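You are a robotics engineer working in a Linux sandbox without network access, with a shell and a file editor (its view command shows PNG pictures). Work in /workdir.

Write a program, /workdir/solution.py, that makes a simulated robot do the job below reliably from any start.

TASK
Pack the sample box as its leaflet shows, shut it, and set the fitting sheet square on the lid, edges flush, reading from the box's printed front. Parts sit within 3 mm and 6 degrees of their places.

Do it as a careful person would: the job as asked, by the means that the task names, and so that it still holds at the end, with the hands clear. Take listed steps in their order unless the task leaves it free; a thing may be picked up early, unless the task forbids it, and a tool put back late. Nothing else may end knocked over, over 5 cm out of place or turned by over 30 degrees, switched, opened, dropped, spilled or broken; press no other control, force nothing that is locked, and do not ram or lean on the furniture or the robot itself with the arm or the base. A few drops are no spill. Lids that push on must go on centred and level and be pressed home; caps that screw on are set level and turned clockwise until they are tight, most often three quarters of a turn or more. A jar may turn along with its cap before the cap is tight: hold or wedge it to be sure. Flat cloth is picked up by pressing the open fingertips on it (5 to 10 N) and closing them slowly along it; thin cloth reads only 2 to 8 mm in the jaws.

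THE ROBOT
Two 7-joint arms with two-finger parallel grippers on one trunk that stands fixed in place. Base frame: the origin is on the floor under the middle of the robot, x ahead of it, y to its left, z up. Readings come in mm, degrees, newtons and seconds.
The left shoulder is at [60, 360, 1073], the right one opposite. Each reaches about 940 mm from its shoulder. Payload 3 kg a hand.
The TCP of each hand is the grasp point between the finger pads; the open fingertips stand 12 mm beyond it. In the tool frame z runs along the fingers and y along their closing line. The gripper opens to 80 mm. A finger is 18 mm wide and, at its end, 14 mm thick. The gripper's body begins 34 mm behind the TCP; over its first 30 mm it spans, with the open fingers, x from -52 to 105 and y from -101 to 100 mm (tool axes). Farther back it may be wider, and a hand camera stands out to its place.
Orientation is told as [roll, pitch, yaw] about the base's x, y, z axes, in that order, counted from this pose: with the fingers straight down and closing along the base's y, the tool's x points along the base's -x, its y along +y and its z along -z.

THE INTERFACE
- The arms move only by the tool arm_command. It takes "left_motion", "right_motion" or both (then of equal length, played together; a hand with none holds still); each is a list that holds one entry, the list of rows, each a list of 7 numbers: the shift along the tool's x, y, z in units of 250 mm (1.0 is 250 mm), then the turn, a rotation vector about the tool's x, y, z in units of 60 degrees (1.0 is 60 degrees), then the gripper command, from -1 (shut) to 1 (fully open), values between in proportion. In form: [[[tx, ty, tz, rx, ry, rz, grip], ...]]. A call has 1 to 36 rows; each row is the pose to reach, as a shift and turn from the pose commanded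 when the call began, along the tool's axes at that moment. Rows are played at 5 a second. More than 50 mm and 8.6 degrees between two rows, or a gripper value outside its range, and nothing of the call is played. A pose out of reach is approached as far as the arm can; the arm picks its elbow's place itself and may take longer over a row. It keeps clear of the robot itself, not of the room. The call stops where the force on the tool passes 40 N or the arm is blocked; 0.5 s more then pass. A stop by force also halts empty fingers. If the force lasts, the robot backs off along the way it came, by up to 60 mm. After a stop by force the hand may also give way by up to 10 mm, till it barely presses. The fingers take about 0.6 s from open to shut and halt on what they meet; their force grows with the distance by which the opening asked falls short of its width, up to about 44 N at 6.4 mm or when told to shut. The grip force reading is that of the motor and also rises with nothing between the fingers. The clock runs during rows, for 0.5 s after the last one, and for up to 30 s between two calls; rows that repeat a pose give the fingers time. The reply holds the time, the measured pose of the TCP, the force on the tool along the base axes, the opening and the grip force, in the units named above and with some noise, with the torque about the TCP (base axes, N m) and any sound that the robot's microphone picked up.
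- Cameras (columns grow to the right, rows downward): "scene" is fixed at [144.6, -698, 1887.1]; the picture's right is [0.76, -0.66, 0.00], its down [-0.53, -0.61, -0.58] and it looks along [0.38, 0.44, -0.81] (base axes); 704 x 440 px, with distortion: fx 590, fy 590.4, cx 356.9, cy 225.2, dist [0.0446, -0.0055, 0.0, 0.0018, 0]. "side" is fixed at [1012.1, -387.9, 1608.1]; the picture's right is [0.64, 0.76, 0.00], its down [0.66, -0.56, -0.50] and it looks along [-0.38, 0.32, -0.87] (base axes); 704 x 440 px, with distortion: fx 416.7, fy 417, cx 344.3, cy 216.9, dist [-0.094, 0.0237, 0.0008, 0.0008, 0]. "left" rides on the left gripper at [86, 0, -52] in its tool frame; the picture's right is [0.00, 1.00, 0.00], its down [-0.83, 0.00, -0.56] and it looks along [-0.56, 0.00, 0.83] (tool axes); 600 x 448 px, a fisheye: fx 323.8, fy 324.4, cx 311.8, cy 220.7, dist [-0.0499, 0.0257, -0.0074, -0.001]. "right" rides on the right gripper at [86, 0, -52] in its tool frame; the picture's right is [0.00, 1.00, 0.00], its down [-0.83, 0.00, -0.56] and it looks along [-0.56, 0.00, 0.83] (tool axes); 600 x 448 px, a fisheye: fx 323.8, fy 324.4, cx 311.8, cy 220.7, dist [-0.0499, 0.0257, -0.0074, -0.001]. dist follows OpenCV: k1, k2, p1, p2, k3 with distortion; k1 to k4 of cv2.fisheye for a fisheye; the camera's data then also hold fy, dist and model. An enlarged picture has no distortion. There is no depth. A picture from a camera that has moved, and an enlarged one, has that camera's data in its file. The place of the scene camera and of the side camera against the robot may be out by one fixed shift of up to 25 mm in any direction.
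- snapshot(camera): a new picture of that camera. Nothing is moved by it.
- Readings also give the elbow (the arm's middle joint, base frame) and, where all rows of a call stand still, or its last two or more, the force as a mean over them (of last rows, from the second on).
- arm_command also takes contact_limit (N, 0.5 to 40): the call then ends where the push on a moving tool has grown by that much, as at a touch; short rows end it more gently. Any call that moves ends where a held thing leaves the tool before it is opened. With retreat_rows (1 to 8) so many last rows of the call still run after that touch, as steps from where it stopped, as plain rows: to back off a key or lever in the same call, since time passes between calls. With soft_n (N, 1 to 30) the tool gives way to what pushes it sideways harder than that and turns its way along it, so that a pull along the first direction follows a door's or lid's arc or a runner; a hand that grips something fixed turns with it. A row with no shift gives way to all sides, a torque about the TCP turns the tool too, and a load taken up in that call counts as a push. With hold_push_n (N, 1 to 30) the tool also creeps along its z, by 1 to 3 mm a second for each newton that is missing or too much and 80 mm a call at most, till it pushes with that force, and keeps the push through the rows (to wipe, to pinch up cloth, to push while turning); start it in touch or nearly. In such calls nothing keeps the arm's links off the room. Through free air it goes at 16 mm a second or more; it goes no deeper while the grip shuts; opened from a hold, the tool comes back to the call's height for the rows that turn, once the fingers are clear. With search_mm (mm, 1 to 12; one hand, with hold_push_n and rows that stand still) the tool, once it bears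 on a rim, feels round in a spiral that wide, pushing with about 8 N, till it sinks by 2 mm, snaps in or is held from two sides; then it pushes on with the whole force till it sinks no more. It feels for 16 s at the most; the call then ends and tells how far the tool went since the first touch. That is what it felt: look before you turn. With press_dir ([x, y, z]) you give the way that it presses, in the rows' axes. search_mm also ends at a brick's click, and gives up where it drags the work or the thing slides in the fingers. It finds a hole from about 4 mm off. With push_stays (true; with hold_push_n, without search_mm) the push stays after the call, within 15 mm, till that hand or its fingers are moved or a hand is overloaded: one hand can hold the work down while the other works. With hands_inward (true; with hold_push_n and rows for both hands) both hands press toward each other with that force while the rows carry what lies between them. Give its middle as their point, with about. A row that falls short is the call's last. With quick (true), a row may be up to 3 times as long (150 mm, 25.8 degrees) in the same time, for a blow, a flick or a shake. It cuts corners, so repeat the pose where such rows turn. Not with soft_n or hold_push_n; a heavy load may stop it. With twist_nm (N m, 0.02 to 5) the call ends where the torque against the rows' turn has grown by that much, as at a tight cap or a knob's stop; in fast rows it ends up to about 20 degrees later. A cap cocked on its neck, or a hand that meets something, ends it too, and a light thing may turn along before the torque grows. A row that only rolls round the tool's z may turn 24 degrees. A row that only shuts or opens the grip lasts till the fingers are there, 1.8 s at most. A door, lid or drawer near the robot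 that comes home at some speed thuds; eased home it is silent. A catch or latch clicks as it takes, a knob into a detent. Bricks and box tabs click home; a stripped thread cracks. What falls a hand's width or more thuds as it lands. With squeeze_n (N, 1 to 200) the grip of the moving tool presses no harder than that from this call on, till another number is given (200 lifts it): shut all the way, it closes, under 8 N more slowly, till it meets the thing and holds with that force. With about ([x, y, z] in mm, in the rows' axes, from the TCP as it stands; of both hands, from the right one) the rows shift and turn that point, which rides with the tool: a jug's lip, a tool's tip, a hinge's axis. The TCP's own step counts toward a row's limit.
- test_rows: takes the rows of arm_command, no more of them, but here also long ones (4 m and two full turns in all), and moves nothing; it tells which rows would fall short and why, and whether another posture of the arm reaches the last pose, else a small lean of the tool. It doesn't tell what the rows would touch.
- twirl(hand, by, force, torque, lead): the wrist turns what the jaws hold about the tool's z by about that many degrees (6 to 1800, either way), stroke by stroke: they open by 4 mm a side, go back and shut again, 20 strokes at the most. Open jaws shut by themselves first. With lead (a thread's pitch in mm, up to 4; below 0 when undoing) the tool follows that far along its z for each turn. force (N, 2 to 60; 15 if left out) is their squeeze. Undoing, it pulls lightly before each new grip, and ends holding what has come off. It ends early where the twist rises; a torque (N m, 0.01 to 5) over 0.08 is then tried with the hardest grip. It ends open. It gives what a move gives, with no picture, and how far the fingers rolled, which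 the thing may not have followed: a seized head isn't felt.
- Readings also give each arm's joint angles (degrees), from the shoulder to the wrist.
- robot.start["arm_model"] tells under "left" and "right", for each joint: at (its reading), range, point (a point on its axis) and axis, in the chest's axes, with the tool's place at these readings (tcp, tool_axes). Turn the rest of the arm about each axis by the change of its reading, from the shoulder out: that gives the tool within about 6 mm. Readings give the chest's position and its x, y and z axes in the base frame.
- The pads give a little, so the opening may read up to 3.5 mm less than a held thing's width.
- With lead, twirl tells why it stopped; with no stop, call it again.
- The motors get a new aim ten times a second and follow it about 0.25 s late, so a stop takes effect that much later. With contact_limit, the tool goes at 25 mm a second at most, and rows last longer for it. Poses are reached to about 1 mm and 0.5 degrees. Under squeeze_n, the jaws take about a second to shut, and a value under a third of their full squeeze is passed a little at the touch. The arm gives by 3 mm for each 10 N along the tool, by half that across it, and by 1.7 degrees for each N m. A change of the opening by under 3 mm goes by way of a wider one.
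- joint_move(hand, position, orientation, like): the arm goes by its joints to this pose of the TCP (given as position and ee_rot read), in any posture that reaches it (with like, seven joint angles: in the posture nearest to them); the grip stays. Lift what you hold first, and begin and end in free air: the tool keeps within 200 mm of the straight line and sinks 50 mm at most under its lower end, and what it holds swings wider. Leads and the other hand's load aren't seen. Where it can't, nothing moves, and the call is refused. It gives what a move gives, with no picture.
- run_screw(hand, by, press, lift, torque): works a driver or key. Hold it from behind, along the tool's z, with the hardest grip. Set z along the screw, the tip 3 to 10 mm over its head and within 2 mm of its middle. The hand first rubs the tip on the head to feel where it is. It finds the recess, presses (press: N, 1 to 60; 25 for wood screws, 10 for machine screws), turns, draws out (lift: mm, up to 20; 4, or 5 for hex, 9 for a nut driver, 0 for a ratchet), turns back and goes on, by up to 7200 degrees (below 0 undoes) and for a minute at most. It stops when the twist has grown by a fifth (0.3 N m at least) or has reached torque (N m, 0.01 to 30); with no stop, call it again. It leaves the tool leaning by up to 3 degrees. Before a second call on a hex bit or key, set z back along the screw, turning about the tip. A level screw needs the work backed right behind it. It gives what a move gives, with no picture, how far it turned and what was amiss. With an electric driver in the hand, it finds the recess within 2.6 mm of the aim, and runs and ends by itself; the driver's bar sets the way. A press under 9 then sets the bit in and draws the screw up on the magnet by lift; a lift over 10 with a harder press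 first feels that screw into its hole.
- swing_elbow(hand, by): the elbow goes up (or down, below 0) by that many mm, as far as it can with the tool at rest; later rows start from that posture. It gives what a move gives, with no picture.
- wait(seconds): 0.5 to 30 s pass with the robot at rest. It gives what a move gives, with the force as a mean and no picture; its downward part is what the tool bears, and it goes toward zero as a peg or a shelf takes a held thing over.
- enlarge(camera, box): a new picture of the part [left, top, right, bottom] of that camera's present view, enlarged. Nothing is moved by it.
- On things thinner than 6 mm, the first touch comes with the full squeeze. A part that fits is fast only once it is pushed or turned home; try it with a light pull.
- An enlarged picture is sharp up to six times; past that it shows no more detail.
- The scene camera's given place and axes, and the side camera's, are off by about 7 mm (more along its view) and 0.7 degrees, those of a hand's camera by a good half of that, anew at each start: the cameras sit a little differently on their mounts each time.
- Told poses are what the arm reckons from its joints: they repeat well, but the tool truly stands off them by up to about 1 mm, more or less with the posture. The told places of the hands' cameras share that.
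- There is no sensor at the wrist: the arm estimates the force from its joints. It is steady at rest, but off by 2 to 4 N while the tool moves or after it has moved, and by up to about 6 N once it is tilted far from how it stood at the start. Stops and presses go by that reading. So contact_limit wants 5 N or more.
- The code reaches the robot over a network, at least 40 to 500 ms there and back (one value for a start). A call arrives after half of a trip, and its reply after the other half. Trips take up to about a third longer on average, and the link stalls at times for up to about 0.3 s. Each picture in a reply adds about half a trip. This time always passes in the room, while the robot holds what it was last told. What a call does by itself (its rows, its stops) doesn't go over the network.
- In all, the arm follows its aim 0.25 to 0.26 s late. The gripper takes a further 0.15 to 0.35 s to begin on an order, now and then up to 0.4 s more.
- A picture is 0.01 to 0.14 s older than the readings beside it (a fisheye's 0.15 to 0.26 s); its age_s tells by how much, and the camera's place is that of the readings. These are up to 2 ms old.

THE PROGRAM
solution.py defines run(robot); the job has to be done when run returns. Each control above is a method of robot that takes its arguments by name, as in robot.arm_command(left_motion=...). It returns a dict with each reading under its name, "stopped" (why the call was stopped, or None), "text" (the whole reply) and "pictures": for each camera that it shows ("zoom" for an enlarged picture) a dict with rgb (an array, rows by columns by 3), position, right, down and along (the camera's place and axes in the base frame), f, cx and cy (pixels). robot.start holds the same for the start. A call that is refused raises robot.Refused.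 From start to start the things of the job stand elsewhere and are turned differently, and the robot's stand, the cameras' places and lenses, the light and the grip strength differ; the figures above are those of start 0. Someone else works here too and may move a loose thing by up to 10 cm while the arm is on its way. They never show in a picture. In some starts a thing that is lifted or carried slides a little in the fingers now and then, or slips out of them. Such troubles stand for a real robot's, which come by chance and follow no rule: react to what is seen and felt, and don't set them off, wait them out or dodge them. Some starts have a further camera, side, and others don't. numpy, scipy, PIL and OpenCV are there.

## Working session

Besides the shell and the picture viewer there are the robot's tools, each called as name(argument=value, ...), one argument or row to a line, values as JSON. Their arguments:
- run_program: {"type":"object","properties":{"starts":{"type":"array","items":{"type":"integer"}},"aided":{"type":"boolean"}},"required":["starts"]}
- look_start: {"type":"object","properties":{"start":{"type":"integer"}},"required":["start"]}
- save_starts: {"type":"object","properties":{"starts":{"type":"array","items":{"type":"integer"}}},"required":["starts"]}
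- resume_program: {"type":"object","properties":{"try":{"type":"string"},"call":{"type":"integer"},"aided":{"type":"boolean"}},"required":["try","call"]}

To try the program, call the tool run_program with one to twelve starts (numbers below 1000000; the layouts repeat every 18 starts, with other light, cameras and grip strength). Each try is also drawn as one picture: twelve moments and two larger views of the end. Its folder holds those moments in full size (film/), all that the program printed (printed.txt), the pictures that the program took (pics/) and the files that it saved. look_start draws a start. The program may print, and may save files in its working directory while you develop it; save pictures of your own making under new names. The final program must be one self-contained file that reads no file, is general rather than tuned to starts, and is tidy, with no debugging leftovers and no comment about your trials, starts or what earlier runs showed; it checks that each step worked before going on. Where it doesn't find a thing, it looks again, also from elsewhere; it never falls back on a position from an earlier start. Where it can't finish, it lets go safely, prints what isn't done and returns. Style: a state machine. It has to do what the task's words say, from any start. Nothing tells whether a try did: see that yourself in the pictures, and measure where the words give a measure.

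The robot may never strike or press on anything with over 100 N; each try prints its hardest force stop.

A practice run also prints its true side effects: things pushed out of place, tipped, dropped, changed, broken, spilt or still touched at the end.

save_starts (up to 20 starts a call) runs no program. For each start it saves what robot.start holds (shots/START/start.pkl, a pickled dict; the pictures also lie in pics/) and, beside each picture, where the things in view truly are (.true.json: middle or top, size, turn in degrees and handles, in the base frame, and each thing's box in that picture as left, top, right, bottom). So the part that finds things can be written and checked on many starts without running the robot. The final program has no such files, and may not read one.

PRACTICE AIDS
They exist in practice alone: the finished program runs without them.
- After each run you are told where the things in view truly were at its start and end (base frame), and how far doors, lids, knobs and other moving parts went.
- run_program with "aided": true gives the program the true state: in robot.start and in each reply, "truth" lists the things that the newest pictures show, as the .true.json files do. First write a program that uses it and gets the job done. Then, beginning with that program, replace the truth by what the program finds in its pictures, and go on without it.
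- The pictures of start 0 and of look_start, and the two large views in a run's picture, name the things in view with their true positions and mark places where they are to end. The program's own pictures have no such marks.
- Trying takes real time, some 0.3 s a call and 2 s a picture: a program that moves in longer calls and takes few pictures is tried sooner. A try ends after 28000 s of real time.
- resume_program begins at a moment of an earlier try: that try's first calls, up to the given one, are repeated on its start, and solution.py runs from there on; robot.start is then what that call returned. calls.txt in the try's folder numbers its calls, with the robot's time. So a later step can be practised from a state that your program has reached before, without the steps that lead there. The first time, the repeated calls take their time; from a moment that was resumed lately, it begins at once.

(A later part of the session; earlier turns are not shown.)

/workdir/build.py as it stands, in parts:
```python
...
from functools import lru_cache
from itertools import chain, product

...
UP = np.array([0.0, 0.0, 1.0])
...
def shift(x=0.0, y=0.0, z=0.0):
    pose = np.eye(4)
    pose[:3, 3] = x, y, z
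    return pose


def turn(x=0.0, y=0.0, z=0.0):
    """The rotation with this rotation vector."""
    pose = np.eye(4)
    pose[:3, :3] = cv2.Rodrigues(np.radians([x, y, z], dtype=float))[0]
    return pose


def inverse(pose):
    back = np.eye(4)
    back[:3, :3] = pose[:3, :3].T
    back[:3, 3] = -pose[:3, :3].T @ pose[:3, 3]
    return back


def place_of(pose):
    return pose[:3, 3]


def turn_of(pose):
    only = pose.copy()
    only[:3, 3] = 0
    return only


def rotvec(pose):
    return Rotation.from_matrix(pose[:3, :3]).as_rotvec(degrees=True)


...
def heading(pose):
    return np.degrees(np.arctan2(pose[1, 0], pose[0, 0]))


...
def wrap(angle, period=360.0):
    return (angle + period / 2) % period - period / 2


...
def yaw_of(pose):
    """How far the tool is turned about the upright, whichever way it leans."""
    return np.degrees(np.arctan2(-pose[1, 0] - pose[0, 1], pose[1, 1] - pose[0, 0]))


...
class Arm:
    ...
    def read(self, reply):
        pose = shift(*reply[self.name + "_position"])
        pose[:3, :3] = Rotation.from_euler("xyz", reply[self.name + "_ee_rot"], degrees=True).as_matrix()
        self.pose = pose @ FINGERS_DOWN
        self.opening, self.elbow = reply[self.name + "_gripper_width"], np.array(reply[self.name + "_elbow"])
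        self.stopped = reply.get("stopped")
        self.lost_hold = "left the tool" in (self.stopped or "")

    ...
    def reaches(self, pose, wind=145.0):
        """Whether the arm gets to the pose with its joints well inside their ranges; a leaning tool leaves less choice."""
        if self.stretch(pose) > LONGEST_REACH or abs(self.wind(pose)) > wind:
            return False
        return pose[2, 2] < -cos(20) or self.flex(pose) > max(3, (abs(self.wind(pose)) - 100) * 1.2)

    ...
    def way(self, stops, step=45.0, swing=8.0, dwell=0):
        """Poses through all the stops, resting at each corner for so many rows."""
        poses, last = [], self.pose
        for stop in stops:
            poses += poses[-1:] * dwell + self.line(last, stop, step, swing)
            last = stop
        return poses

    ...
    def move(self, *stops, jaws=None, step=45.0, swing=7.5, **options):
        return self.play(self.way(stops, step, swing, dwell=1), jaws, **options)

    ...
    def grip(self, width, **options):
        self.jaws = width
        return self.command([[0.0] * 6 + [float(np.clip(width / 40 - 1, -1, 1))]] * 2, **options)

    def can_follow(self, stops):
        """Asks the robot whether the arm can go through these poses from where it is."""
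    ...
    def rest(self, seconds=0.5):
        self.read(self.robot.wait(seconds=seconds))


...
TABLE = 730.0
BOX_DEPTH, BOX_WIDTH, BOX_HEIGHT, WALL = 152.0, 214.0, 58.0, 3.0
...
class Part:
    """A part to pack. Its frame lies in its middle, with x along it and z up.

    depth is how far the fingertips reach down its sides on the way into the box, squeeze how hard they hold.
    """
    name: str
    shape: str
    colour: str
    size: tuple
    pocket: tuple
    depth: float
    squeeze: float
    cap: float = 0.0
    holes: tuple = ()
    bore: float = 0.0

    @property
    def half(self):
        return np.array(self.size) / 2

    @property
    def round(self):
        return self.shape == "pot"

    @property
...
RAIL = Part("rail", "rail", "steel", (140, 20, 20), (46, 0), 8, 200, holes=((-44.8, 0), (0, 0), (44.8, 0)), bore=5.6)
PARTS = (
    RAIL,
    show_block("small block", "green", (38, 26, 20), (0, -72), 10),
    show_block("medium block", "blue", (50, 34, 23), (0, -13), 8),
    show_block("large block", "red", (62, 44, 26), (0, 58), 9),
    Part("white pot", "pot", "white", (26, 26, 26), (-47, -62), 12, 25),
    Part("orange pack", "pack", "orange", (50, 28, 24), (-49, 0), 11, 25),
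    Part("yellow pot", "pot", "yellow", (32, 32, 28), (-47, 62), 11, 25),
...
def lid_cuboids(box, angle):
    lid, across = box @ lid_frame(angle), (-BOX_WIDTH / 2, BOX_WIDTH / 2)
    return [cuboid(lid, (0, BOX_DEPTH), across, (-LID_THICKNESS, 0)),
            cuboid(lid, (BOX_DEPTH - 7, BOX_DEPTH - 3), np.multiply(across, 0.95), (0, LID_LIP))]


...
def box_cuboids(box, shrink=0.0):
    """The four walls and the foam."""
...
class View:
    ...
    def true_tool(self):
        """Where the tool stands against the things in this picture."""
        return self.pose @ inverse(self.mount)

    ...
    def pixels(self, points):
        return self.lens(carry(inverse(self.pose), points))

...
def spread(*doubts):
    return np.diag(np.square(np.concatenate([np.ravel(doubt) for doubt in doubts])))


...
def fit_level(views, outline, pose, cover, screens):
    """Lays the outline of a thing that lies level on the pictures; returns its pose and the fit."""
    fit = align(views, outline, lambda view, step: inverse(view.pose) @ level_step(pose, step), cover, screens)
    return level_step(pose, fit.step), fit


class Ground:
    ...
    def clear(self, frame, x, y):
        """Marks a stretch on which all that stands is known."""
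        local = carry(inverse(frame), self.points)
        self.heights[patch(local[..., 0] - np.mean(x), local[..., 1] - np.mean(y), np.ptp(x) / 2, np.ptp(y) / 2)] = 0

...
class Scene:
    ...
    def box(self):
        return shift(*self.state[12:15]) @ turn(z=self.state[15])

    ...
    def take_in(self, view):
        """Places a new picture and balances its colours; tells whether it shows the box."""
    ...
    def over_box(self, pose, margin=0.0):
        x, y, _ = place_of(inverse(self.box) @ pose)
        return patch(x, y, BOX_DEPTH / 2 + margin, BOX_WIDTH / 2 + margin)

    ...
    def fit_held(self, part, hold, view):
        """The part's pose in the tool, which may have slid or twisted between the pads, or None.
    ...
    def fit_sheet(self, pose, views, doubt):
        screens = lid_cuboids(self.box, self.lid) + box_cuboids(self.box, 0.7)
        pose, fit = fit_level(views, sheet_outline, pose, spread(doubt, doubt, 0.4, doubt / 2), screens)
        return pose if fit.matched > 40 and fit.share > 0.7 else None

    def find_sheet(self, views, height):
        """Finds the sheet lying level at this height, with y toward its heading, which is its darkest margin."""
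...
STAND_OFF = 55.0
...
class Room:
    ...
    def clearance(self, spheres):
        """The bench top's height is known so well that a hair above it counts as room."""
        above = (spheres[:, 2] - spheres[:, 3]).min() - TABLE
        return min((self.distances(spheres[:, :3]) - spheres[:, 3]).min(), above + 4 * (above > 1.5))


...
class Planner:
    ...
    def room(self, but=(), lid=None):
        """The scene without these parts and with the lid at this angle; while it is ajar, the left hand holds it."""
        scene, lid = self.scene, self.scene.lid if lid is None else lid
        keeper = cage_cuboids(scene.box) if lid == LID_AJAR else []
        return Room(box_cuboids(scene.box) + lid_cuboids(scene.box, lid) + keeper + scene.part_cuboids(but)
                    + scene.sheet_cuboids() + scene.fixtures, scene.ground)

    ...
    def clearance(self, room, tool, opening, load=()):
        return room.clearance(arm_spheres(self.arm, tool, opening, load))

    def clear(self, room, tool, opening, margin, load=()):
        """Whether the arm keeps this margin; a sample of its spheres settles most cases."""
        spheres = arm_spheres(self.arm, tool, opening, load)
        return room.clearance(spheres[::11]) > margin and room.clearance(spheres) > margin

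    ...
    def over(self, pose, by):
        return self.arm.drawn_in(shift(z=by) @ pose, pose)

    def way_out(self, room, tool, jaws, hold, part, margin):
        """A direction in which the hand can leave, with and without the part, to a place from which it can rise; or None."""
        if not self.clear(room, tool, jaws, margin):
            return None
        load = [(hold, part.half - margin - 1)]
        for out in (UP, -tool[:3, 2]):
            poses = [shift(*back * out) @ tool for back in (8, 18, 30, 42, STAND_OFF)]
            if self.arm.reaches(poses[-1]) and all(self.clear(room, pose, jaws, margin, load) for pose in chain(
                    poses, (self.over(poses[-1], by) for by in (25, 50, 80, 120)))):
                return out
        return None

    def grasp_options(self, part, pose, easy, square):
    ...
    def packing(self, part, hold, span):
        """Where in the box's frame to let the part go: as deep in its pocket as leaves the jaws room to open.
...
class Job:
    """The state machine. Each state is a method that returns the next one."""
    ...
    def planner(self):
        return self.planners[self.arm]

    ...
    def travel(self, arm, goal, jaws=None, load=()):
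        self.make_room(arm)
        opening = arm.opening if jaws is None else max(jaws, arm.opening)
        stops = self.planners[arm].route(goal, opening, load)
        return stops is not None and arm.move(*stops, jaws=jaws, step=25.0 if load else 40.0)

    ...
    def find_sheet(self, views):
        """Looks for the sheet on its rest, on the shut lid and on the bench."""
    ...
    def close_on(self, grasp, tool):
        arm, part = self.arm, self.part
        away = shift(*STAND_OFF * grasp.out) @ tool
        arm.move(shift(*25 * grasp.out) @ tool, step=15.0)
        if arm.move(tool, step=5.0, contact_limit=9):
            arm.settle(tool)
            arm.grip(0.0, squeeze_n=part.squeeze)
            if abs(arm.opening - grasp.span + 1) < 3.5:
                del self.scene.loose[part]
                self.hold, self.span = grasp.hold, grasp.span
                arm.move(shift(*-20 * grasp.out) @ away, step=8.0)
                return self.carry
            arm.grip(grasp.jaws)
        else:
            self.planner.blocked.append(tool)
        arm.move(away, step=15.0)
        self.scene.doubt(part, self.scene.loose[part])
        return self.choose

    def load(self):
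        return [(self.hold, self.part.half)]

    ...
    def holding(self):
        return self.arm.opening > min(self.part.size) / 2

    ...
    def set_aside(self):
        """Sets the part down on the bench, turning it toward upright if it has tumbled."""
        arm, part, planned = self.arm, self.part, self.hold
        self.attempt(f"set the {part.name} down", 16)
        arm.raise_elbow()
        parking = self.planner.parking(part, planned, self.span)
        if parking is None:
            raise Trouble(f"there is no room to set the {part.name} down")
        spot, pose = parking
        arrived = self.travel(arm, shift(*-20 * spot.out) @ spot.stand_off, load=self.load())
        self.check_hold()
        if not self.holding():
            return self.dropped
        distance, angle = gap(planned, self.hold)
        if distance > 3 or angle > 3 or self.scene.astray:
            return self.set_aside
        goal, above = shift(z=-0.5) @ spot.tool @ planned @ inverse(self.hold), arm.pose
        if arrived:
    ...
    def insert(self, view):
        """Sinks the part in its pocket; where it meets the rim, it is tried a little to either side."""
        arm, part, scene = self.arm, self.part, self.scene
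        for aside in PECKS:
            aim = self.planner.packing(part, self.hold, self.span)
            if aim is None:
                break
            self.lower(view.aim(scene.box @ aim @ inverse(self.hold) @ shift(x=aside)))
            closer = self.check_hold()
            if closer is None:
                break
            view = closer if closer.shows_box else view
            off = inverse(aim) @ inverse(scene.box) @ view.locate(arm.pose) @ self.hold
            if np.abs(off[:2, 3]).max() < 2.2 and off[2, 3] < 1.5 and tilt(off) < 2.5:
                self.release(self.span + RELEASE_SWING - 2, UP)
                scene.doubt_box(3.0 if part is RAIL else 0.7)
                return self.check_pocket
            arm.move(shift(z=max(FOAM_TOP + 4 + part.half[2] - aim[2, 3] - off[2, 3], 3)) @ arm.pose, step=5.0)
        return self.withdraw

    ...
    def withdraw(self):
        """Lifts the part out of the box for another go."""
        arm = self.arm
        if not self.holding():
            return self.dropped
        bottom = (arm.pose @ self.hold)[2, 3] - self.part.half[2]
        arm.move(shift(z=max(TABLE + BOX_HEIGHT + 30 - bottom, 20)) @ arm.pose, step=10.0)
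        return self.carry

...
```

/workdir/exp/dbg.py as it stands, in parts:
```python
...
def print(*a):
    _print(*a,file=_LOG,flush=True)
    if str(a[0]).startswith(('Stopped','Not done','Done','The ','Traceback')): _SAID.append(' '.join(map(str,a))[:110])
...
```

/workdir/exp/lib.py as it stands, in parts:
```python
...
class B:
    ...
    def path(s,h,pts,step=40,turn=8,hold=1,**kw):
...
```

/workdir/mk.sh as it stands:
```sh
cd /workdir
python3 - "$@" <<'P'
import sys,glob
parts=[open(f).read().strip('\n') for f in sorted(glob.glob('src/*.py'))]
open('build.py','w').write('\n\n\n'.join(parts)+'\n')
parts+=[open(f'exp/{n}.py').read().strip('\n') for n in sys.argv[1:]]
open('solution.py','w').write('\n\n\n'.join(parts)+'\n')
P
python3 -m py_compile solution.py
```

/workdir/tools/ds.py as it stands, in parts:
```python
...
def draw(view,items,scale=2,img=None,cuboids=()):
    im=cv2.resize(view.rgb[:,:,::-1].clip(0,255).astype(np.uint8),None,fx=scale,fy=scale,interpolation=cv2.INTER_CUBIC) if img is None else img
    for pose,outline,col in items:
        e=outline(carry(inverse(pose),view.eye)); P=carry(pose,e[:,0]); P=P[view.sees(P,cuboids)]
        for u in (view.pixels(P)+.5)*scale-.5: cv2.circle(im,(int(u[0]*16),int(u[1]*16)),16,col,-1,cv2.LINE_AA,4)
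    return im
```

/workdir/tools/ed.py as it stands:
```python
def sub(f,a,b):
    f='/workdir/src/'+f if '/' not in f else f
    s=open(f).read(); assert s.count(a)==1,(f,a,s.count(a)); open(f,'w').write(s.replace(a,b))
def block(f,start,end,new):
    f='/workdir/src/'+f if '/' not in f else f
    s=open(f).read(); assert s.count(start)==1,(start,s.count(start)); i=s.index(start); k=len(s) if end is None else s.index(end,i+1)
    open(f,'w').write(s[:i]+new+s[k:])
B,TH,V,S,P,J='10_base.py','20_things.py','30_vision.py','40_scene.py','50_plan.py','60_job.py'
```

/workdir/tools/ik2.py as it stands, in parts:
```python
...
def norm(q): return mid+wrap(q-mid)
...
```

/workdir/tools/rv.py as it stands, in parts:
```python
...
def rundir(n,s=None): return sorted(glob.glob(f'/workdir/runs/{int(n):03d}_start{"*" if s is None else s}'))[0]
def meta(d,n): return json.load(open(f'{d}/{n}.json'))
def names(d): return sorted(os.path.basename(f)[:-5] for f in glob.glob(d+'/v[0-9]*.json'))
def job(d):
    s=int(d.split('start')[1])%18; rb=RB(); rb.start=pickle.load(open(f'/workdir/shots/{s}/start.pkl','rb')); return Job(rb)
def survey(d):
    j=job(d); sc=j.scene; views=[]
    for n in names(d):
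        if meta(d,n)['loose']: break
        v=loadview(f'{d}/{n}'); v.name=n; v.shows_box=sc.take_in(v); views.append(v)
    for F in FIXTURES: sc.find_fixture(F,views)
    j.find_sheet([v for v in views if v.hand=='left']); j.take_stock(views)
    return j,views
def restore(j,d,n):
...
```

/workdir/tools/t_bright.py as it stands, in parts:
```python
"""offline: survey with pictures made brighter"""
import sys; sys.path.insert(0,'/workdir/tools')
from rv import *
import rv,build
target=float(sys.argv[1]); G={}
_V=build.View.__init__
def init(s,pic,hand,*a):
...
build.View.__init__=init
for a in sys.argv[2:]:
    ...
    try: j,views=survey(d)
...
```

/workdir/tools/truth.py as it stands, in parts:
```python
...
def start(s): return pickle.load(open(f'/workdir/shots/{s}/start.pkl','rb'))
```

```bash
cd /workdir && python3 - <<'E'
import sys; sys.path.insert(0,'/workdir/tools')
from ed import *
block(S,'    def fit_sheet(self','    def find_sheet','''    def fit_sheet(self, pose, views, doubt):
        """The sheet's pose near this one, or None; the pictures may disagree a little about it."""
        screens = lid_cuboids(self.box, self.lid) + box_cuboids(self.box, 0.7)
        pose, _ = fit_level(views, sheet_outline, pose, spread(doubt, doubt, 0.4, doubt / 2), screens)
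        fits = [fit_level([view], sheet_outline, pose, spread(1.0, 1.0, 0.4, 0.3), screens)[1] for view in views]
        return pose if sum(fit.matched for fit in fits) > max(40, 0.7 * sum(fit.samples for fit in fits)) else None

''')
E
sh mk.sh dbg; cat > tools/t_sheetfind.py <<'E'
"""offline: repeats each locate_sheet of the runs and compares with the truth"""
import sys; sys.path.insert(0,'/workdir/tools')
from rv import *
import re
for d in sorted(sum((glob.glob(f'/workdir/runs/{int(r):03d}_start*') for r in sys.argv[1:]),[])):
    j=job(d); N=names(d); out=[]
    for l in [l for l in open(d+'/log.txt') if 'locate_sheet' in l][:2]:
        k=int(l.split()[0][1:]); V=[]; T=None
        for n in [n for n in N if int(n[1:])>k][:2]:
            v,m=restore(j,d,n); j.scene.take_in(v); V.append(v)
            T=next((x for x in m['truth'] if x['name']=='fitting sheet'),T)
        out.append(f"{np.linalg.norm(place_of(j.scene.sheet)-T['centre']):.1f}/{wrap(heading(j.scene.sheet)-T['yaw']):.0f}" if j.find_sheet(V) else 'NONE')
    print(d[-2:],*out,end=' | ',flush=True)
E
(python3 tools/t_bright.py 218 46_82; python3 tools/t_sheetfind.py 45) > /tmp/p1.txt 2>&1 & python3 tools/t_sheetfind.py 46 > /tmp/p2.txt 2>&1; wait; cat /tmp/p1.txt /tmp/p2.txt; echo; grep -c withdraw runs/046_start*/log.txt | sed 's/.*start//' | tr '\n' ' '; grep -h "STOP\|short\|heard\|REFUSED" runs/046_start*/log.txt | sed 's/#[0-9]* //; s/in row [0-9]*//; s/joints.*//' | cut -c1-60 | sort | uniq -c | sort -rn | head -24
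```

```text
46_82 218.0 rai:2 sma:2 med:2 lar:2 whi:2 ora:2 yel:1 was 6 fix 4 sheet True nobox 0 bench 0.33 high 0.09
72 1.0/0 1.1/0 | 73 1.3/-0 1.9/0 | 74 1.1/0 1.3/0 | 75 0.5/0 1.0/-0 | 76 1.1/0 1.3/-0 | 77 0.8/-0 1.0/0 | 78 0.7/-0 0.8/-0 | 79 0.7/-0 1.6/0 | 80 0.8/-0 0.9/-0 | 81 1.6/0 1.2/0 | 82 1.3/0 0.3/0 | 83 2.1/0 1.9/0 | 84 1.3/0 0.9/0 | 85 0.7/-0 0.8/-0 | 86 0.9/0 0.8/-0 | 87 0.5/0 0.6/0 | 88 1.2/0 0.9/0 | 89 1.0/0 0.8/-0 | 
81/log.txt:0 82/log.txt:0 83/log.txt:0 84/log.txt:0 85/log.txt:1 86/log.txt:0 87/log.txt:1 88/log.txt:0 89/log.txt:1      26   STOP  (left hand): the force on the tool changed by as muc
     17   STOP  (right hand): the force on the tool changed by as mu
      9   heard click
      1   short right [8.08 0.17] 
      1   short right [8.01 0.41] 
      1   short right [7.74 0.32] 
      1   short right [7.67 0.18] 
      1   short right [7.64 0.14] 
      1   short right [7.02 0.15] 
      1   short right [6.23 0.23] 
      1   short right [5.88 0.32] 
      1   short right [5.75 0.54] 
      1   short right [5.2  0.09] 
      1   short right [3.5  0.28] 
      1   short right [3.27 0.26] 
      1   short right [3.09 0.56] 
      1   short right [3.08 0.37] 
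      1   short right [2.49 0.07] 
      1   short right [1.11 0.19] 
      1   short right [1.05 0.21] 
      1   short right [0.7  0.23] 
      1   short left [7.72 0.1 ] 
      1   short left [7.39 0.17] 
      1   short left [7.33 0.17] 
```

```bash
cd /workdir && for s in 87 89; do echo == $s; grep -B14 -A1 " withdraw" runs/046_start$s/log.txt | grep -v "no box" | cut -c1-150 | sed 's/  */ /g; s/joints.*F/F/; s/the force on.*//' | head -20; done; for f in runs/04[56]_start*/log.txt; do awk -v f=${f:14:2} '/^#[0-9]* t=/{st=$3" "$4} /short right/{if(st!~/^pack rail/) print f, st, $4,$5,$6}' $f; done | cut -c1-60 | tr '\n' ';'
```

```text
== 87
 find small block [ -38. -254. 10.] v022
 find medium block [ 78. -307. 12.] v022
 find large block [ 113. -197. 13.] v022
 find white pot [ 152. -307. 13.] v022
 find orange pack [ 14. -174. 12.] v022
 find yellow pot False v022
#22 t=36 pick rail r
#26 t=56 close_on 131 [-5. 24. -0.] jaws 37.994809660568635 out [0. 0. 1.]
 grip 20.2
 v034 held w 19.8 d [0.49 0.84 0.24] [-0.16 -0.5 0.15] 
#34 t=66 pack rail r
 v036 held w 19.8 d [ 0.09 -0.12 -0.18] [ 0.04 -0.11 -0.07] in box [-1.22 -2.12 49.16] [-9.65 -0.34 -0.4 ]
#36 t=71 withdraw 
 v038 held w 19.8 d [ 0.03 -0.11 -0.12] [ 0.01 0.07 -0. ] in box [-2.1 -2.14 69.48] [-9.66 -0.31 -0.41]
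== 89
 v073 held w 19.9 d [-0.63 -0.53 0.4 ] [ 0.13 -0.36 -0.29] 
#73 t=161 set_aside rail r
 parking [ 195. -165. 10.07] [ -0. -0. -99.66] (np.float64(80.46372584654736), array([ -2.33, -23.63, 0. ]))
 v076 held w 19.9 d [-0.01 -0.02 0.02] [ 0.13 0.02 -0.02] 
#81 t=173 pick rail r
#84 t=176 close_on 80 [ 0. -8. -0.] jaws 36.0 out [-0.02 -0.14 0.99]
 grip 19.7
 v092 held w 19.7 d [-0.18 -0.27 -0.4 ] [ 0.03 -0.31 -0.08] 
#92 t=188 pack rail r
 v093 held w 19.7 d [ 0.05 -0.02 -0.14] [0.03 0.01 0.06] 
#93 t=188 withdraw 
 v095 held w 19.7 d [-0.06 -0.05 -0.06] [-0.01 -0.06 -0.02] in box [-169.37 -150.32 63.89] [ -0.39 -0.17 170.22]
72 set_aside medium [0.45 0.16] joints;72 pack orange [7.27 0.35] joints;73 pack orange [8.02 0.28] joints;73 pack orange [7.91 0.24] joints;73 pack orange [8.13 0.13] joints;73 pack orange [8.44 0.12] joints;76 pack orange [4.64 0.14] joints;76 pack orange [4.83 0.3 ];77 set_aside small [0.55 0.17] joints;78 pack orange [7.51 0.24] joints;79 pack small [40.18 0.46] joints;79 pack orange [6.58 0.22] joints;79 pack orange [6.52 0.4 ];81 pack small [5.2 0.09] joints;81 pack orange [5.88 0.32] joints;81 pack orange [7.67 0.18] joints;83 drag large [3.27 0.26] joints;83 pack large [3.09 0.56] joints;83 pack large [3.08 0.37] joints;83 pack orange [5.75 0.54] joints;84 pack orange [2.49 0.07] joints;84 pack orange [3.5 0.28] joints;85 close_on 75 [1.05 0.21] joints;86 pack white [6.23 0.23] joints;86 pack orange [7.02 0.15] joints;88 pack orange [8.01 0.41] joints;88 pack orange [7.74 0.32] joints;88 pack orange [8.08 0.17] joints;88 pack orange [7.64 0.14] joints;89 set_aside rail [0.7 0.23] joints;89 set_aside orange [1.11 0.19] joints;
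```

```bash
cd /workdir && cat > /tmp/t.py <<'E'
import sys; sys.path.insert(0,'/workdir/tools')
from rv import *
d=rundir(46,89); j,_=survey(d); v,m=restore(j,d,'v093'); sc=j.scene; pl=j.planner; arm=j.right
aim=pl.packing(RAIL,j.hold,20); goal=sc.box@shift(z=72+10-aim[2,3])@aim@inverse(j.hold); room=pl.room()
print('ends',[pl.clearance(room,p,19.7,j.load()) for p in (arm.pose,goal)], place_of(inverse(sc.box)@arm.pose), yaw_of(arm.pose),yaw_of(goal))
for h in (830,900,990):
    stops=[pl.over(p,h-p[2,3]) for p in (arm.pose,goal) if h>p[2,3]]+[goal]
    print(h,np.array([pl.clearance(room,p,19.7,j.load()) for p in arm.way(stops,15.,8.)]).round())
E
python3 /tmp/t.py; grep -A12 "#93 t=188 withdraw" runs/046_start89/log.txt | cut -c1-120 | sed 's/  */ /g' | tail -10; for s in 045_start73 046_start88; do grep -A22 "pack orange" runs/$s/log.txt | grep "held\|pocket\|short" | cut -c1-150 | sed 's/  */ /g; s/joints.*F/F/' | head -12; echo; done
```

```text
ends [np.float64(14.160668194010865), np.float64(23.06352735538401)] [ 195.62 -169.38   58.38] 80.02310342375115 90.43398632522275
830 [12. 14. 19. 10.  2.  2.  2. -1. -1. -2. -3. -2. -2.  2.  7. 12. 17. 22. 27. 23.]
900 [12. 14. 19. 12.  0. -1. -1.  1. -2. -2.  4. 14. 24. 31. 40. 47. 52. 57. 63. 67. 72. 78. 83. 88. 75. 62. 49. 35. 23.]
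990 [ 12.  15.  19.  10.  -0.  -1.  -1.   1.  15.  29.  44.  58.  73.  87.  87.  87.  88.  90.  93.  97. 101. 106. 112. 118. 125. 132. 139. 147. 154. 161. 152. 140. 127. 114. 101.  88.  75.  63.  49.
  35.  23.]
 parking [ 195. -165. 10.03] [ -0. -0. -99.77] (np.float64(80.01912693336776), array([ 0.05, -7.64, 0. ])
 v098 no box
 v098 held w 19.7 d [ 0.07 -0. 0.01] [ 0.02 0.12 -0.02] 
#103 t=203 pick rail r
#106 t=206 close_on 80 [ 0. -8. 0.] jaws 36.0 out [-0.02 -0.14 0.99]
 grip 19.7
 v114 no box
 v114 held w 19.7 d [-1. -0.3 -0.16] [ 0.08 -0.24 -0.03] 
#114 t=217 set_aside rail r
 parking [ 195. -180. 10.] [ 0. 0. -69.8] (np.float64(109.96874962643243), array([ 0.08, -7.76, 0. ]))
 v201 held w 48.5 d [-0.04 0. 0.59] [-0.03 -1.47 0.04] in box [-0.4 0.34 46.38] [ -0.61 2.04 -179.71]
 v204 held w 48.5 d [-0.19 0.02 -0.09] [ 0.05 0.39 -0.05] in box [-0.16 -0.29 15.07] [ -0.37 0.57 179.98]
 #206 short right [8.02 0.28] F [-0.1, 0.3, -0.3] w 48.6
 v207 held w 48.6 d [-0.21 0.07 0.05] [ 0.08 0.55 -0.08] in box [-0.4 -0.86 9.37] [ -0.14 -0.57 -179.9 ]
 #210 short right [7.91 0.24] F [-0.3, 0.9, -1.3] w 48.6
 v211 held w 48.6 d [ 0.04 -0. -0.02] [ 0.06 0.27 -0.04] in box [-0.28 -1.05 9.54] [ 0.07 -0.15 -179.87]
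 #214 short right [8.13 0.13] F [2.0, 0.1, -1.3] w 48.6
 v215 held w 48.6 d [-0.13 0.04 0.03] [ 0.05 0.14 -0.06] in box [-0.13 -0.06 9.51] [ -0.31 -0.37 -179.76]
 #218 short right [8.44 0.12] F [1.7, 0.3, 0.0] w 48.6
 v219 held w 48.6 d [-0.16 -0.01 0.01] [-0. 0.19 -0.02] in box [-0.12 -1.62 9.54] [ -0.12 -0.25 -179.86]
 v223 held w 48.6 d [ 0.13 -0.02 -0.08] [ 0.02 0.13 -0.03] in box [-0.35 1.49 1.51] [ -0.1 -0.43 -179.8 ]
 v227 pocket True [-0.37 0.81 0.03] [-0.06 0.01 -0.19]

 v196 held w 48.6 d [ 0.27 -0.01 0.1 ] [ 0.05 -1.28 -0.03] in box [-0.04 0.02 48.22] [ 0.24 1.58 -179.85]
 v199 held w 48.6 d [-0.18 0.02 0.13] [ 0.02 -0. 0.01] in box [-0.42 0.13 15.02] [ -0.04 0.04 -179.86]
 #201 short right [8.01 0.41] F [-2.1, -0.9, 0.9] w 48.6
 v202 held w 48.6 d [-0.06 0.03 -0.05] [-0.03 0.02 0.01] in box [ 0.5 -0.67 9.11] [ 0.11 0.02 179.64]
 #205 short right [7.74 0.32] F [-2.7, -1.7, 1.5] w 48.6
 v206 held w 48.6 d [-0.03 0.01 0.02] [ 0.03 -0.12 -0.06] in box [ 0.31 -1.15 8.99] [ -0.14 -0.39 -179.83]
 #209 short right [8.08 0.17] F [-1.4, -2.0, -0.8] w 48.6
 v210 held w 48.6 d [-0.02 -0.02 -0.02] [ 0.01 0.02 -0.03] in box [-0.06 -0.07 9.09] [ 0.06 -0.05 179.92]
 #213 short right [7.64 0.14] F [-0.8, 1.2, 1.3] w 48.6
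 v214 held w 48.6 d [0.01 0.03 0.01] [-0. 0.01 -0.05] in box [-0.07 -1.59 9.1 ] [ 0.09 -0.01 179.98]
 v218 held w 48.6 d [-0.07 -0.03 -0.06] [-0.03 0.33 0. ] in box [-0.04 0.83 1. ] [ 0.09 0.46 179.98]
 v222 pocket True [-0.13 -0.15 0.04] [-0.01 0. -0.19]
```

```bash
cd /workdir && python3 - <<'E'
import sys; sys.path.insert(0,'/workdir/tools')
from ed import *
sub(P,'''        load = [(hold, part.half - margin - 1)]
        for out in (UP, -tool[:3, 2]):
            poses = [shift(*back * out) @ tool for back in (8, 18, 30, 42, STAND_OFF)]
            if self.arm.reaches(poses[-1]) and all(self.clear(room, pose, jaws, margin, load) for pose in chain(
                    poses, (self.over(poses[-1], by) for by in (25, 50, 80, 120)))):
                return out
''','''        for out in (UP, -tool[:3, 2]):
            poses = [shift(*back * out) @ tool for back in (8, 18, 30, 42, STAND_OFF)]
            if (self.arm.reaches(poses[-1])
                    and all(self.clear(room, pose, jaws, margin, [(hold, part.half - margin - 1)]) for pose in poses)
                    and all(self.clear(room, self.over(poses[-1], by), jaws, 3, [(hold, part.half)]) for by in (20, 45, 75, 120))):
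                return out
''')
sub(B,'from itertools import chain, product','from itertools import product')
sub(J,'''                arm.move(shift(*-20 * grasp.out) @ away, step=8.0)''','''                arm.move(away, step=8.0)''')
sub(J,'''self.travel(arm, shift(*-20 * spot.out) @ spot.stand_off, load=self.load())''','''self.travel(arm, spot.stand_off, load=self.load())''')
sub(J,'''        bottom = (arm.pose @ self.hold)[2, 3] - self.part.half[2]
        arm.move(shift(z=max(TABLE + BOX_HEIGHT + 30 - bottom, 20)) @ arm.pose, step=10.0)
''','''        if self.scene.over_box(arm.pose):
            bottom = (arm.pose @ self.hold)[2, 3] - self.part.half[2]
            arm.move(shift(z=max(TABLE + BOX_HEIGHT + 30 - bottom, 20)) @ arm.pose, step=10.0)
''')
E
sh mk.sh dbg; cat > tools/t_insert.py <<'E'
import sys; sys.path.insert(0,'/workdir/tools')
from rv import *
import re,collections
R=collections.defaultdict(list); num=lambda s:[float(x) for x in re.findall(r'-?\d+\.?\d*',s)]
for d in sorted(sum((glob.glob(f'/workdir/runs/{int(r):03d}_start*') for r in sys.argv[1:]),[])):
    L=open(d+'/log.txt').read().split('\n')
    for i,l in enumerate(L):
        if not re.match(r'#\d+ t=\d+ pack ',l): continue
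        k=next(q for q in range(i+1,len(L)) if L[q].startswith(('#','Packed','calls')))
        H=[x for x in L[i:k] if 'held w' in x]; Pk=[x for x in L[i:k] if 'pocket True' in x]
        if len(H)<3 or not Pk or any('in box' not in h for h in H): continue
        m=meta(d,H[2].split()[0]); box=shift(*m['state'][12:15])@turn(z=m['state'][15]); y=round(yaw_of(inverse(box)@np.array(m['tool']))/90)%4*90
        b=lambda v:np.array([-v[1],v[0]])
        a1,a2,al=(b(num(h.split('in box')[1])) for h in (H[1],H[2],H[-1])); f=b(num(Pk[0].split('True')[1]))
        R[l.split(' pack ')[1],y].append([*a1,*a2,*(f-al),len(H)>3])
for k,v in sorted(R.items()):
    v=np.array(v); print(k,len(v),'before',v[:,:2].mean(0),'after',v[:,2:4].mean(0),v[:,2:4].std(0),'final-last',v[:,4:6].mean(0),'pecked',v[:,6].mean().round(2))
E
python3 tools/t_insert.py 39 45 46
```

```text
('large block r', 90) 19 before [-0.09  0.2 ] after [ 0.01 -0.04] [0.36 0.44] final-last [-0.03 -0.17] pecked 0.0
('medium block r', 0) 8 before [-0.26  0.25] after [0.3  0.04] [0.33 0.33] final-last [-0.23  0.2 ] pecked 0.0
('medium block r', 90) 5 before [0.03 0.29] after [-0.21  0.  ] [0.56 0.38] final-last [ 0.06 -0.04] pecked 0.0
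('medium block r', 180) 7 before [-0.21  0.17] after [-0.11 -0.15] [0.49 0.32] final-last [0.49 0.08] pecked 0.14
('orange', 0) 1 before [0.08 0.06] after [-0.13 -0.11] [0. 0.] final-last [-1.3   0.17] pecked 1.0
('orange', 180) 17 before [0.11 0.07] after [0.16 0.01] [0.38 0.38] final-last [ 0.8  -0.07] pecked 0.47
('rail r', 90) 20 before [-1.33 -0.2 ] after [-1.18  0.1 ] [0.56 0.36] final-last [ 0.85 -0.3 ] pecked 0.05
('small block r', 90) 19 before [-0.28 -0.41] after [-0.38 -0.04] [0.57 0.46] final-last [0.42 0.6 ] pecked 0.05
('white pot r', 180) 20 before [-0.04  0.15] after [0.02 0.  ] [0.24 0.51] final-last [ 0.15 -0.05] pecked 0.05
('yellow pot r', 180) 18 before [-0.07  0.08] after [ 0.06 -0.09] [0.48 0.4 ] final-last [0.17 0.05] pecked 0.0
```

```bash
cd /workdir && cat > /tmp/t.py <<'E'
import sys; sys.path.insert(0,'/workdir/tools')
from rv import *
ims=[]
for r,s,n in ((45,73,'v204'),(46,88,'v199')):
    d=rundir(r,s); j=job(d); v,m=restore(j,d,n); sc=j.scene; v.blinds.append((v.tool@j.hold,j.part.half+2)); sc.take_in(v); v.blinds.pop()
    h=sc.fit_held(j.part,j.hold,v); print(place_of(h),rotvec(h),place_of(inverse(h)@v.mount))
    im=draw(v,[(v.true_tool@h,j.part.outline,(255,0,0))],3); c=(v.pixels(place_of(v.true_tool@h))*3).astype(int)
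    ims.append(im[c[1]-220:c[1]+220,c[0]-340:c[0]+340])
cv2.imwrite('/tmp/a.png',np.hstack(ims))
E
python3 /tmp/t.py
```

```text
[ 1.15 -0.08 17.79] [-123.65 -123.75    7.48] [-4.44 92.03 58.09]
[-0.52 -0.01 13.22] [126.84 126.82   1.11] [ 3.07 86.   68.71]
```

View /tmp/a.png

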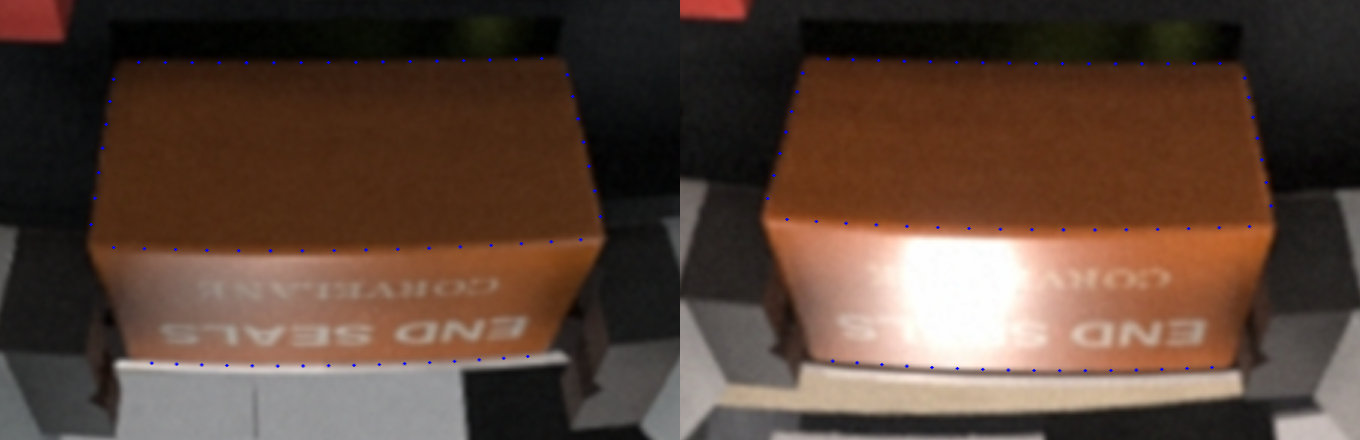

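```bash
cd /workdir && python3 - <<'E'
import sys; sys.path.insert(0,'/workdir/tools')
from ed import *
sub(TH,'''    depth is how far the fingertips reach down its sides on the way into the box, squeeze how hard they hold.
''','''    depth is how far the fingertips reach down its sides on the way into the box, squeeze how hard they hold.
    Rounded edges make a held part look farther from the camera than it is, by recess.
''')
sub(TH,'''    bore: float = 0.0
''','''    bore: float = 0.0
    recess: float = 0.0
''')
sub(TH,'''(-49, 0), 11, 25),''','''(-49, 0), 11, 25, recess=0.9),''')
sub(J,'''@ shift(x=aside)))''','''@ shift(x=aside - part.recess)))''')
E
sh mk.sh dbg; cp -r src /tmp/src_c11c; (timeout 550 python3 tools/pl.py 0 1 2 3 4 5 6 7 8 > /tmp/p1.txt 2>&1) & (timeout 550 python3 tools/pl.py 9 10 11 12 13 14 15 16 17 > /tmp/p2.txt 2>&1); wait; cat /tmp/p1.txt /tmp/p2.txt | tr -d "',"
```

```text
0 [D D LD(-0-16) D D D D] 4.8
1 [i(-5-0) Dt D D(-0-24) D(024) Dt D] 5.7
2 [D O:lar D D D Dt D] 4.6
3 [D(08) LD(-0-8) D D(-0-8) D D D] 3.9
4 [LD D(-0-8) D D(-0-16) D D D(-0-8)] 5.6
5 [s-15(-0-24) Li(-0-8) D D D Dt D] 7.6
6 [D(024) D(-016) LD(-08) D D D(-08) D] 3.9
7 [i(0-8) D D LD D(0-16)t D D] 4.5
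8 [D D D D D D D] 3.3
9 [D LD D(-024) D(-08) D i(036) i(-036)] 5.7
10 [D D(-0-16) D(0-8) D D(0-8) D D] 3.5
11 [s15(-024) D(0-16)t D LD(08) D D D] 3.9
12 [i D D D D D D] 3.3
13 [s15(-0-24) D D(024) D D D(-0-8) LD] 5.6
14 [i D D Li(-0-8) D D i(-036)] 6.3
15 [i(-524) D D(-024) i D Dt LD(024)] 5.8
16 [LD D D D D D D] 5.2
17 [LD(-08) D D i D Dt D] 5.8
```

```bash
cd /workdir && cat tools/slips.py | head -30; python3 tools/slips.py 20 2>&1 | cut -c1-170 | tail -32
```

```text
import sys,re; sys.path.insert(0,'/workdir/tools')
from rv import *
for d in sorted(glob.glob('/workdir/runs/0[2-9][0-9]_start*')):
    if not os.path.exists(d+'/log.txt') or int(d.split('/')[-1][:3])<int(sys.argv[1]): continue
    L=open(d+'/log.txt').read().split('\n'); N=names(d)
    for i,l in enumerate(L):
        if 'slipped out' in l:
            n=int(re.match(r'#(\d+)',L[i-1]).group(1)); part=l.split('The ')[1].split(' slipped')[0]
            st=[x for x in L[:i] if re.match(r'#\d+ t=\d+ (pack|set_aside|close_on)',x)][-1][:40]
            stop=[x for x in L[i-5:i] if 'STOP' in x]
            b=[x for x in N if int(x[1:])<=n][-1]; a=[x for x in N if int(x[1:])>n]
            m=meta(d,b); box=shift(*m['state'][12:15])@turn(z=m['state'][15]); out=None
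            for x in a:
                t=[t for t in meta(d,x)['truth'] or [] if t['name']==TN[PN[part]]]
                if t: out=t[0]; break
            print(d[-11:],part,'|',st,'|',stop and stop[-1][2:22],'| from',carry(inverse(box),np.array(m['tool'])[:3,3]).round(),'to',out and carry(inverse(box),out['centre']).round(),x,{k:v for k,v in out.items() if k not in('name','centre','box','boxes')} if out else '')
/025_start4 medium block | #128 t=257 close_on  44 [-0.  0. -0.] ja | #135 STOP stopped in | from [ -81. -169.   82.] to [ -83. -167.   11.] v139 {'size': [50.0, 34.0, 23
/025_start4 medium block | #150 t=286 pack medium block r | #151 STOP stopped in | from [ -85. -167.   61.] to [ -53. -126.   17.] v155 {'size': [50.0, 34.0, 23.0], 'yaw'
/027_start9 medium block | #122 t=257 set_aside medium block r | #124 STOP in row 6 ( | from [ -26. -287.   62.] to [ -37. -234.   11.] v128 {'size': [50.0, 34.0, 23.0], 
/027_start9 orange pack | #215 t=398 set_aside orange pack r | #217 STOP in row 26  | from [ 100. -158.   63.] to [  76. -195.   13.] v221 {'size': [50.0, 28.0, 24.0], 'y
028_start10 rail | #35 t=67 pack rail r | #36 STOP in row 7 (r | from [ 142. -295.   58.] to [ 157. -297.   10.] v040 {'size': [140.0, 20.0, 20.0], 'yaw': -85.0, 'tilt': 
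028_start10 white pot | #190 t=289 pack white pot r | #191 STOP in row 10  | from [  64. -308.   65.] to [  86. -354.   13.] v195 {'size': [26.0, 26.0, 26.0], 'yaw': -177
/028_start2 medium block | #119 t=192 pack medium block r | #120 STOP in row 7 ( | from [ -43. -249.   63.] to [ -57. -220.   11.] v124 {'size': [50.0, 34.0, 23.0], 'yaw'
/028_start7 medium block | #74 t=124 close_on  -33 [ 0. -0. -0.] ja | #81 STOP in row 6 (r | from [ -89. -257.   82.] to [ -87. -252.   11.] v085 {'size': [50.0, 34.0, 23
/028_start7 white pot | #247 t=447 pack white pot r | #248 STOP in row 14  | from [ -86. -278.   61.] to [ -22. -291.   13.] v252 {'size': [26.0, 26.0, 26.0], 'yaw': 32.0
/030_start8 rail | #27 t=64 close_on  100 [-0. -0. -0.] jaw | [] | from [ 139. -261.   79.] to [ 158. -172.   10.] v042 {'size': [140.0, 20.0, 20.0], 'yaw': 118.0, 'tilt'
031_start12 orange pack | #148 t=258 close_on  52 [-0.  0.  0.] ja | [] | from [ -60. -204.   82.] to [ -73. -239.   12.] v163 {'size': [50.0, 28.0, 24.0], 'yaw': -170.0,
031_start12 yellow pot | #191 t=324 close_on  74 [-0.  0.  0.] ja | [] | from [  14. -188.   84.] to [  58. -322.   14.] v206 {'size': [32.0, 32.0, 28.0], 'yaw': 124.0, '
/031_start8 rail | #27 t=64 close_on  100 [-0.  0. -0.] jaw | [] | from [ 140. -262.   80.] to [ 115. -259.   10.] v042 {'size': [140.0, 20.0, 20.0], 'yaw': 41.0, 'tilt':
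/032_start8 rail | #27 t=62 close_on  100 [0. 0. 0.] jaws 3 | [] | from [ 141. -260.   80.] to [ 116. -312.   10.] v042 {'size': [140.0, 20.0, 20.0], 'yaw': 33.0, 'tilt':
/032_start8 small block | #393 t=1257 close_on  87 [0. 0. 0.] jaws | [] | from [ -26. -176.   77.] to [ -39. -145.   13.] v408 {'size': [38.0, 26.0, 20.0], 'yaw': -42.0, 
/032_start8 medium block | #490 t=1469 close_on  95 [ 0. -0. -0.] j | [] | from [-152. -296.   83.] to [-133. -283.   12.] v505 {'size': [50.0, 34.0, 23.0], 'yaw': 46.0, 
/032_start8 large block | #532 t=1530 close_on  114 [ 0. -0. -0.]  | [] | from [  69. -191.   84.] to [  43. -202.   23.] v547 {'size': [62.0, 44.0, 26.0], 'yaw': -155.0,
/032_start8 white pot | #606 t=1674 close_on  -68 [-0. -0.  0.]  | [] | from [ -23. -295.   82.] to [ -45. -231.   14.] v621 {'size': [26.0, 26.0, 26.0], 'yaw': -157.0, '
/032_start8 orange pack | #635 t=1739 close_on  6 [-0. -0.  0.] ja | [] | from [ -83. -218.   81.] to [-103. -219.   13.] v650 {'size': [50.0, 28.0, 24.0], 'yaw': 137.0, 
/032_start8 yellow pot | #753 t=1946 close_on  67 [0. 0. 0.] jaws | [] | from [-146. -144.   85.] to [-131. -158.   17.] v768 {'size': [32.0, 32.0, 28.0], 'yaw': -123.0, 
/033_start4 medium block | #131 t=240 close_on  44 [-0.  0.  0.] ja | #138 STOP in row 6 ( | from [ -84. -168.   83.] to [ -85. -171.   11.] v141 {'size': [50.0, 34.0, 23
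043_start36 rail | #51 t=150 close_on  -3 [-0.  8. -0.] jaw | [] | from [ 206. -327.   79.] to [ 161. -259.   10.] v066 {'size': [140.0, 20.0, 20.0], 'yaw': 54.0, 'tilt':
043_start39 rail | #27 t=65 close_on  -19 [-0.  8. -0.] jaw | [] | from [ 206. -195.   78.] to [ 186. -153.   10.] v042 {'size': [140.0, 20.0, 20.0], 'yaw': 40.0, 'tilt':
043_start41 rail | #101 t=227 close_on  108 [ -0. -24.  -0. | [] | from [ 195. -162.   74.] to [ 273. -167.   10.] v116 {'size': [140.0, 20.0, 20.0], 'yaw': -35.0, 'tilt'
043_start44 rail | #27 t=66 close_on  100 [0. 0. 0.] jaws 3 | [] | from [ 142. -261.   80.] to [ 161. -205.   10.] v042 {'size': [140.0, 20.0, 20.0], 'yaw': 23.0, 'tilt':
043_start49 rail | #26 t=61 close_on  57 [  0. -24.  -0.] j | [] | from [ 273. -316.   77.] to [ 160. -262.   10.] v041 {'size': [140.0, 20.0, 20.0], 'yaw': -4.0, 'tilt':
044_start57 rail | #35 t=75 pack rail r | #36 STOP in row 9 (r | from [ 204. -193.   58.] to [ 203. -206.   10.] v039 {'size': [140.0, 20.0, 20.0], 'yaw': -37.0, 'tilt': 
045_start72 medium block | #95 t=184 set_aside medium block r | #98 STOP in row 12 ( | from [ 149. -110.   62.] to [ 190. -158.   11.] v101 {'size': [50.0, 34.0, 23.0], '
045_start78 rail | #35 t=77 pack rail r | #36 STOP in row 16 ( | from [ 211. -275.   59.] to [ 152. -156.   10.] v039 {'size': [140.0, 20.0, 20.0], 'yaw': -63.0, 'tilt': 
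045_start79 small block | #68 t=140 pack small block r | #69 STOP in row 11 ( | from [ 147. -198.   57.] to [ 111. -164.   11.] v073 {'size': [38.0, 26.0, 20.0], 'yaw': -
046_start85 medium block | #95 t=159 close_on  75 [ 0. 24. -0.] jaw | #102 STOP in row 6 ( | from [ -22. -277.   83.] to [ -25. -278.   11.] v105 {'size': [50.0, 34.0, 23
```

```bash
cd /workdir && cat > exp/dropbox.py <<'E'
_DROPPED=set(); _carry=Job.carry
def _dropper(j):
    p=j.part; arm=j.arm; sc=j.scene
    due=next(q for q in PARTS if q not in sc.packed); first=int(abs(j.robot.start['right_position'][0])*10+SEED)%FIRST
    if p in _DROPPED or not j.holding() or j.holding_lid or p is not due or PARTS.index(p)<first or p.name not in WHICH: return _carry(j)
    _DROPPED.add(p); rg=np.random.default_rng(int(abs(sc.box[1,3])*100)+PARTS.index(p)+SEED)
    room=j.planner.room([p]); here=inverse(sc.box)@arm.pose
    for _ in range(500):
        xy=(np.clip(p.pocket[0]+rg.uniform(-45,45),-72,60),rg.uniform(-112,p.pocket[1]+5))
        t=sc.box@shift(*xy)@turn(z=rg.uniform(-1,1)*60+wrap(rg.choice([90,180])-yaw_of(here))*.7)@turn_of(here)
        t=shift(z=TABLE+BOX_HEIGHT+rg.uniform(14,28)+p.half[2]-(t@j.hold)[2,3])@t
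        if arm.reaches(t,125) and j.planner.clearance(room,t,p.size[0]*0+j.span+20,j.load())>6 and arm.can_follow([t]) and j.travel(arm,t,load=j.load()): break
    else: print('   no drop'); return _carry(j)
    if not j.holding(): return j.dropped
    arm.grip(j.span+20); arm.rest(); print('   forced drop',np.round(xy))
    return j.dropped
Job.carry=_dropper
WHICH=[p.name for p in PARTS]; SEED=0; FIRST=7
Job.inspect=lambda j: None
E
cat > exp/nosearch.py <<'E'
_search=Job.search
Job.search=lambda j: None if j.part in _DROPPED else _search(j)
E
sh mk.sh dbg dropbox nosearch
```

```text
(no output)
```

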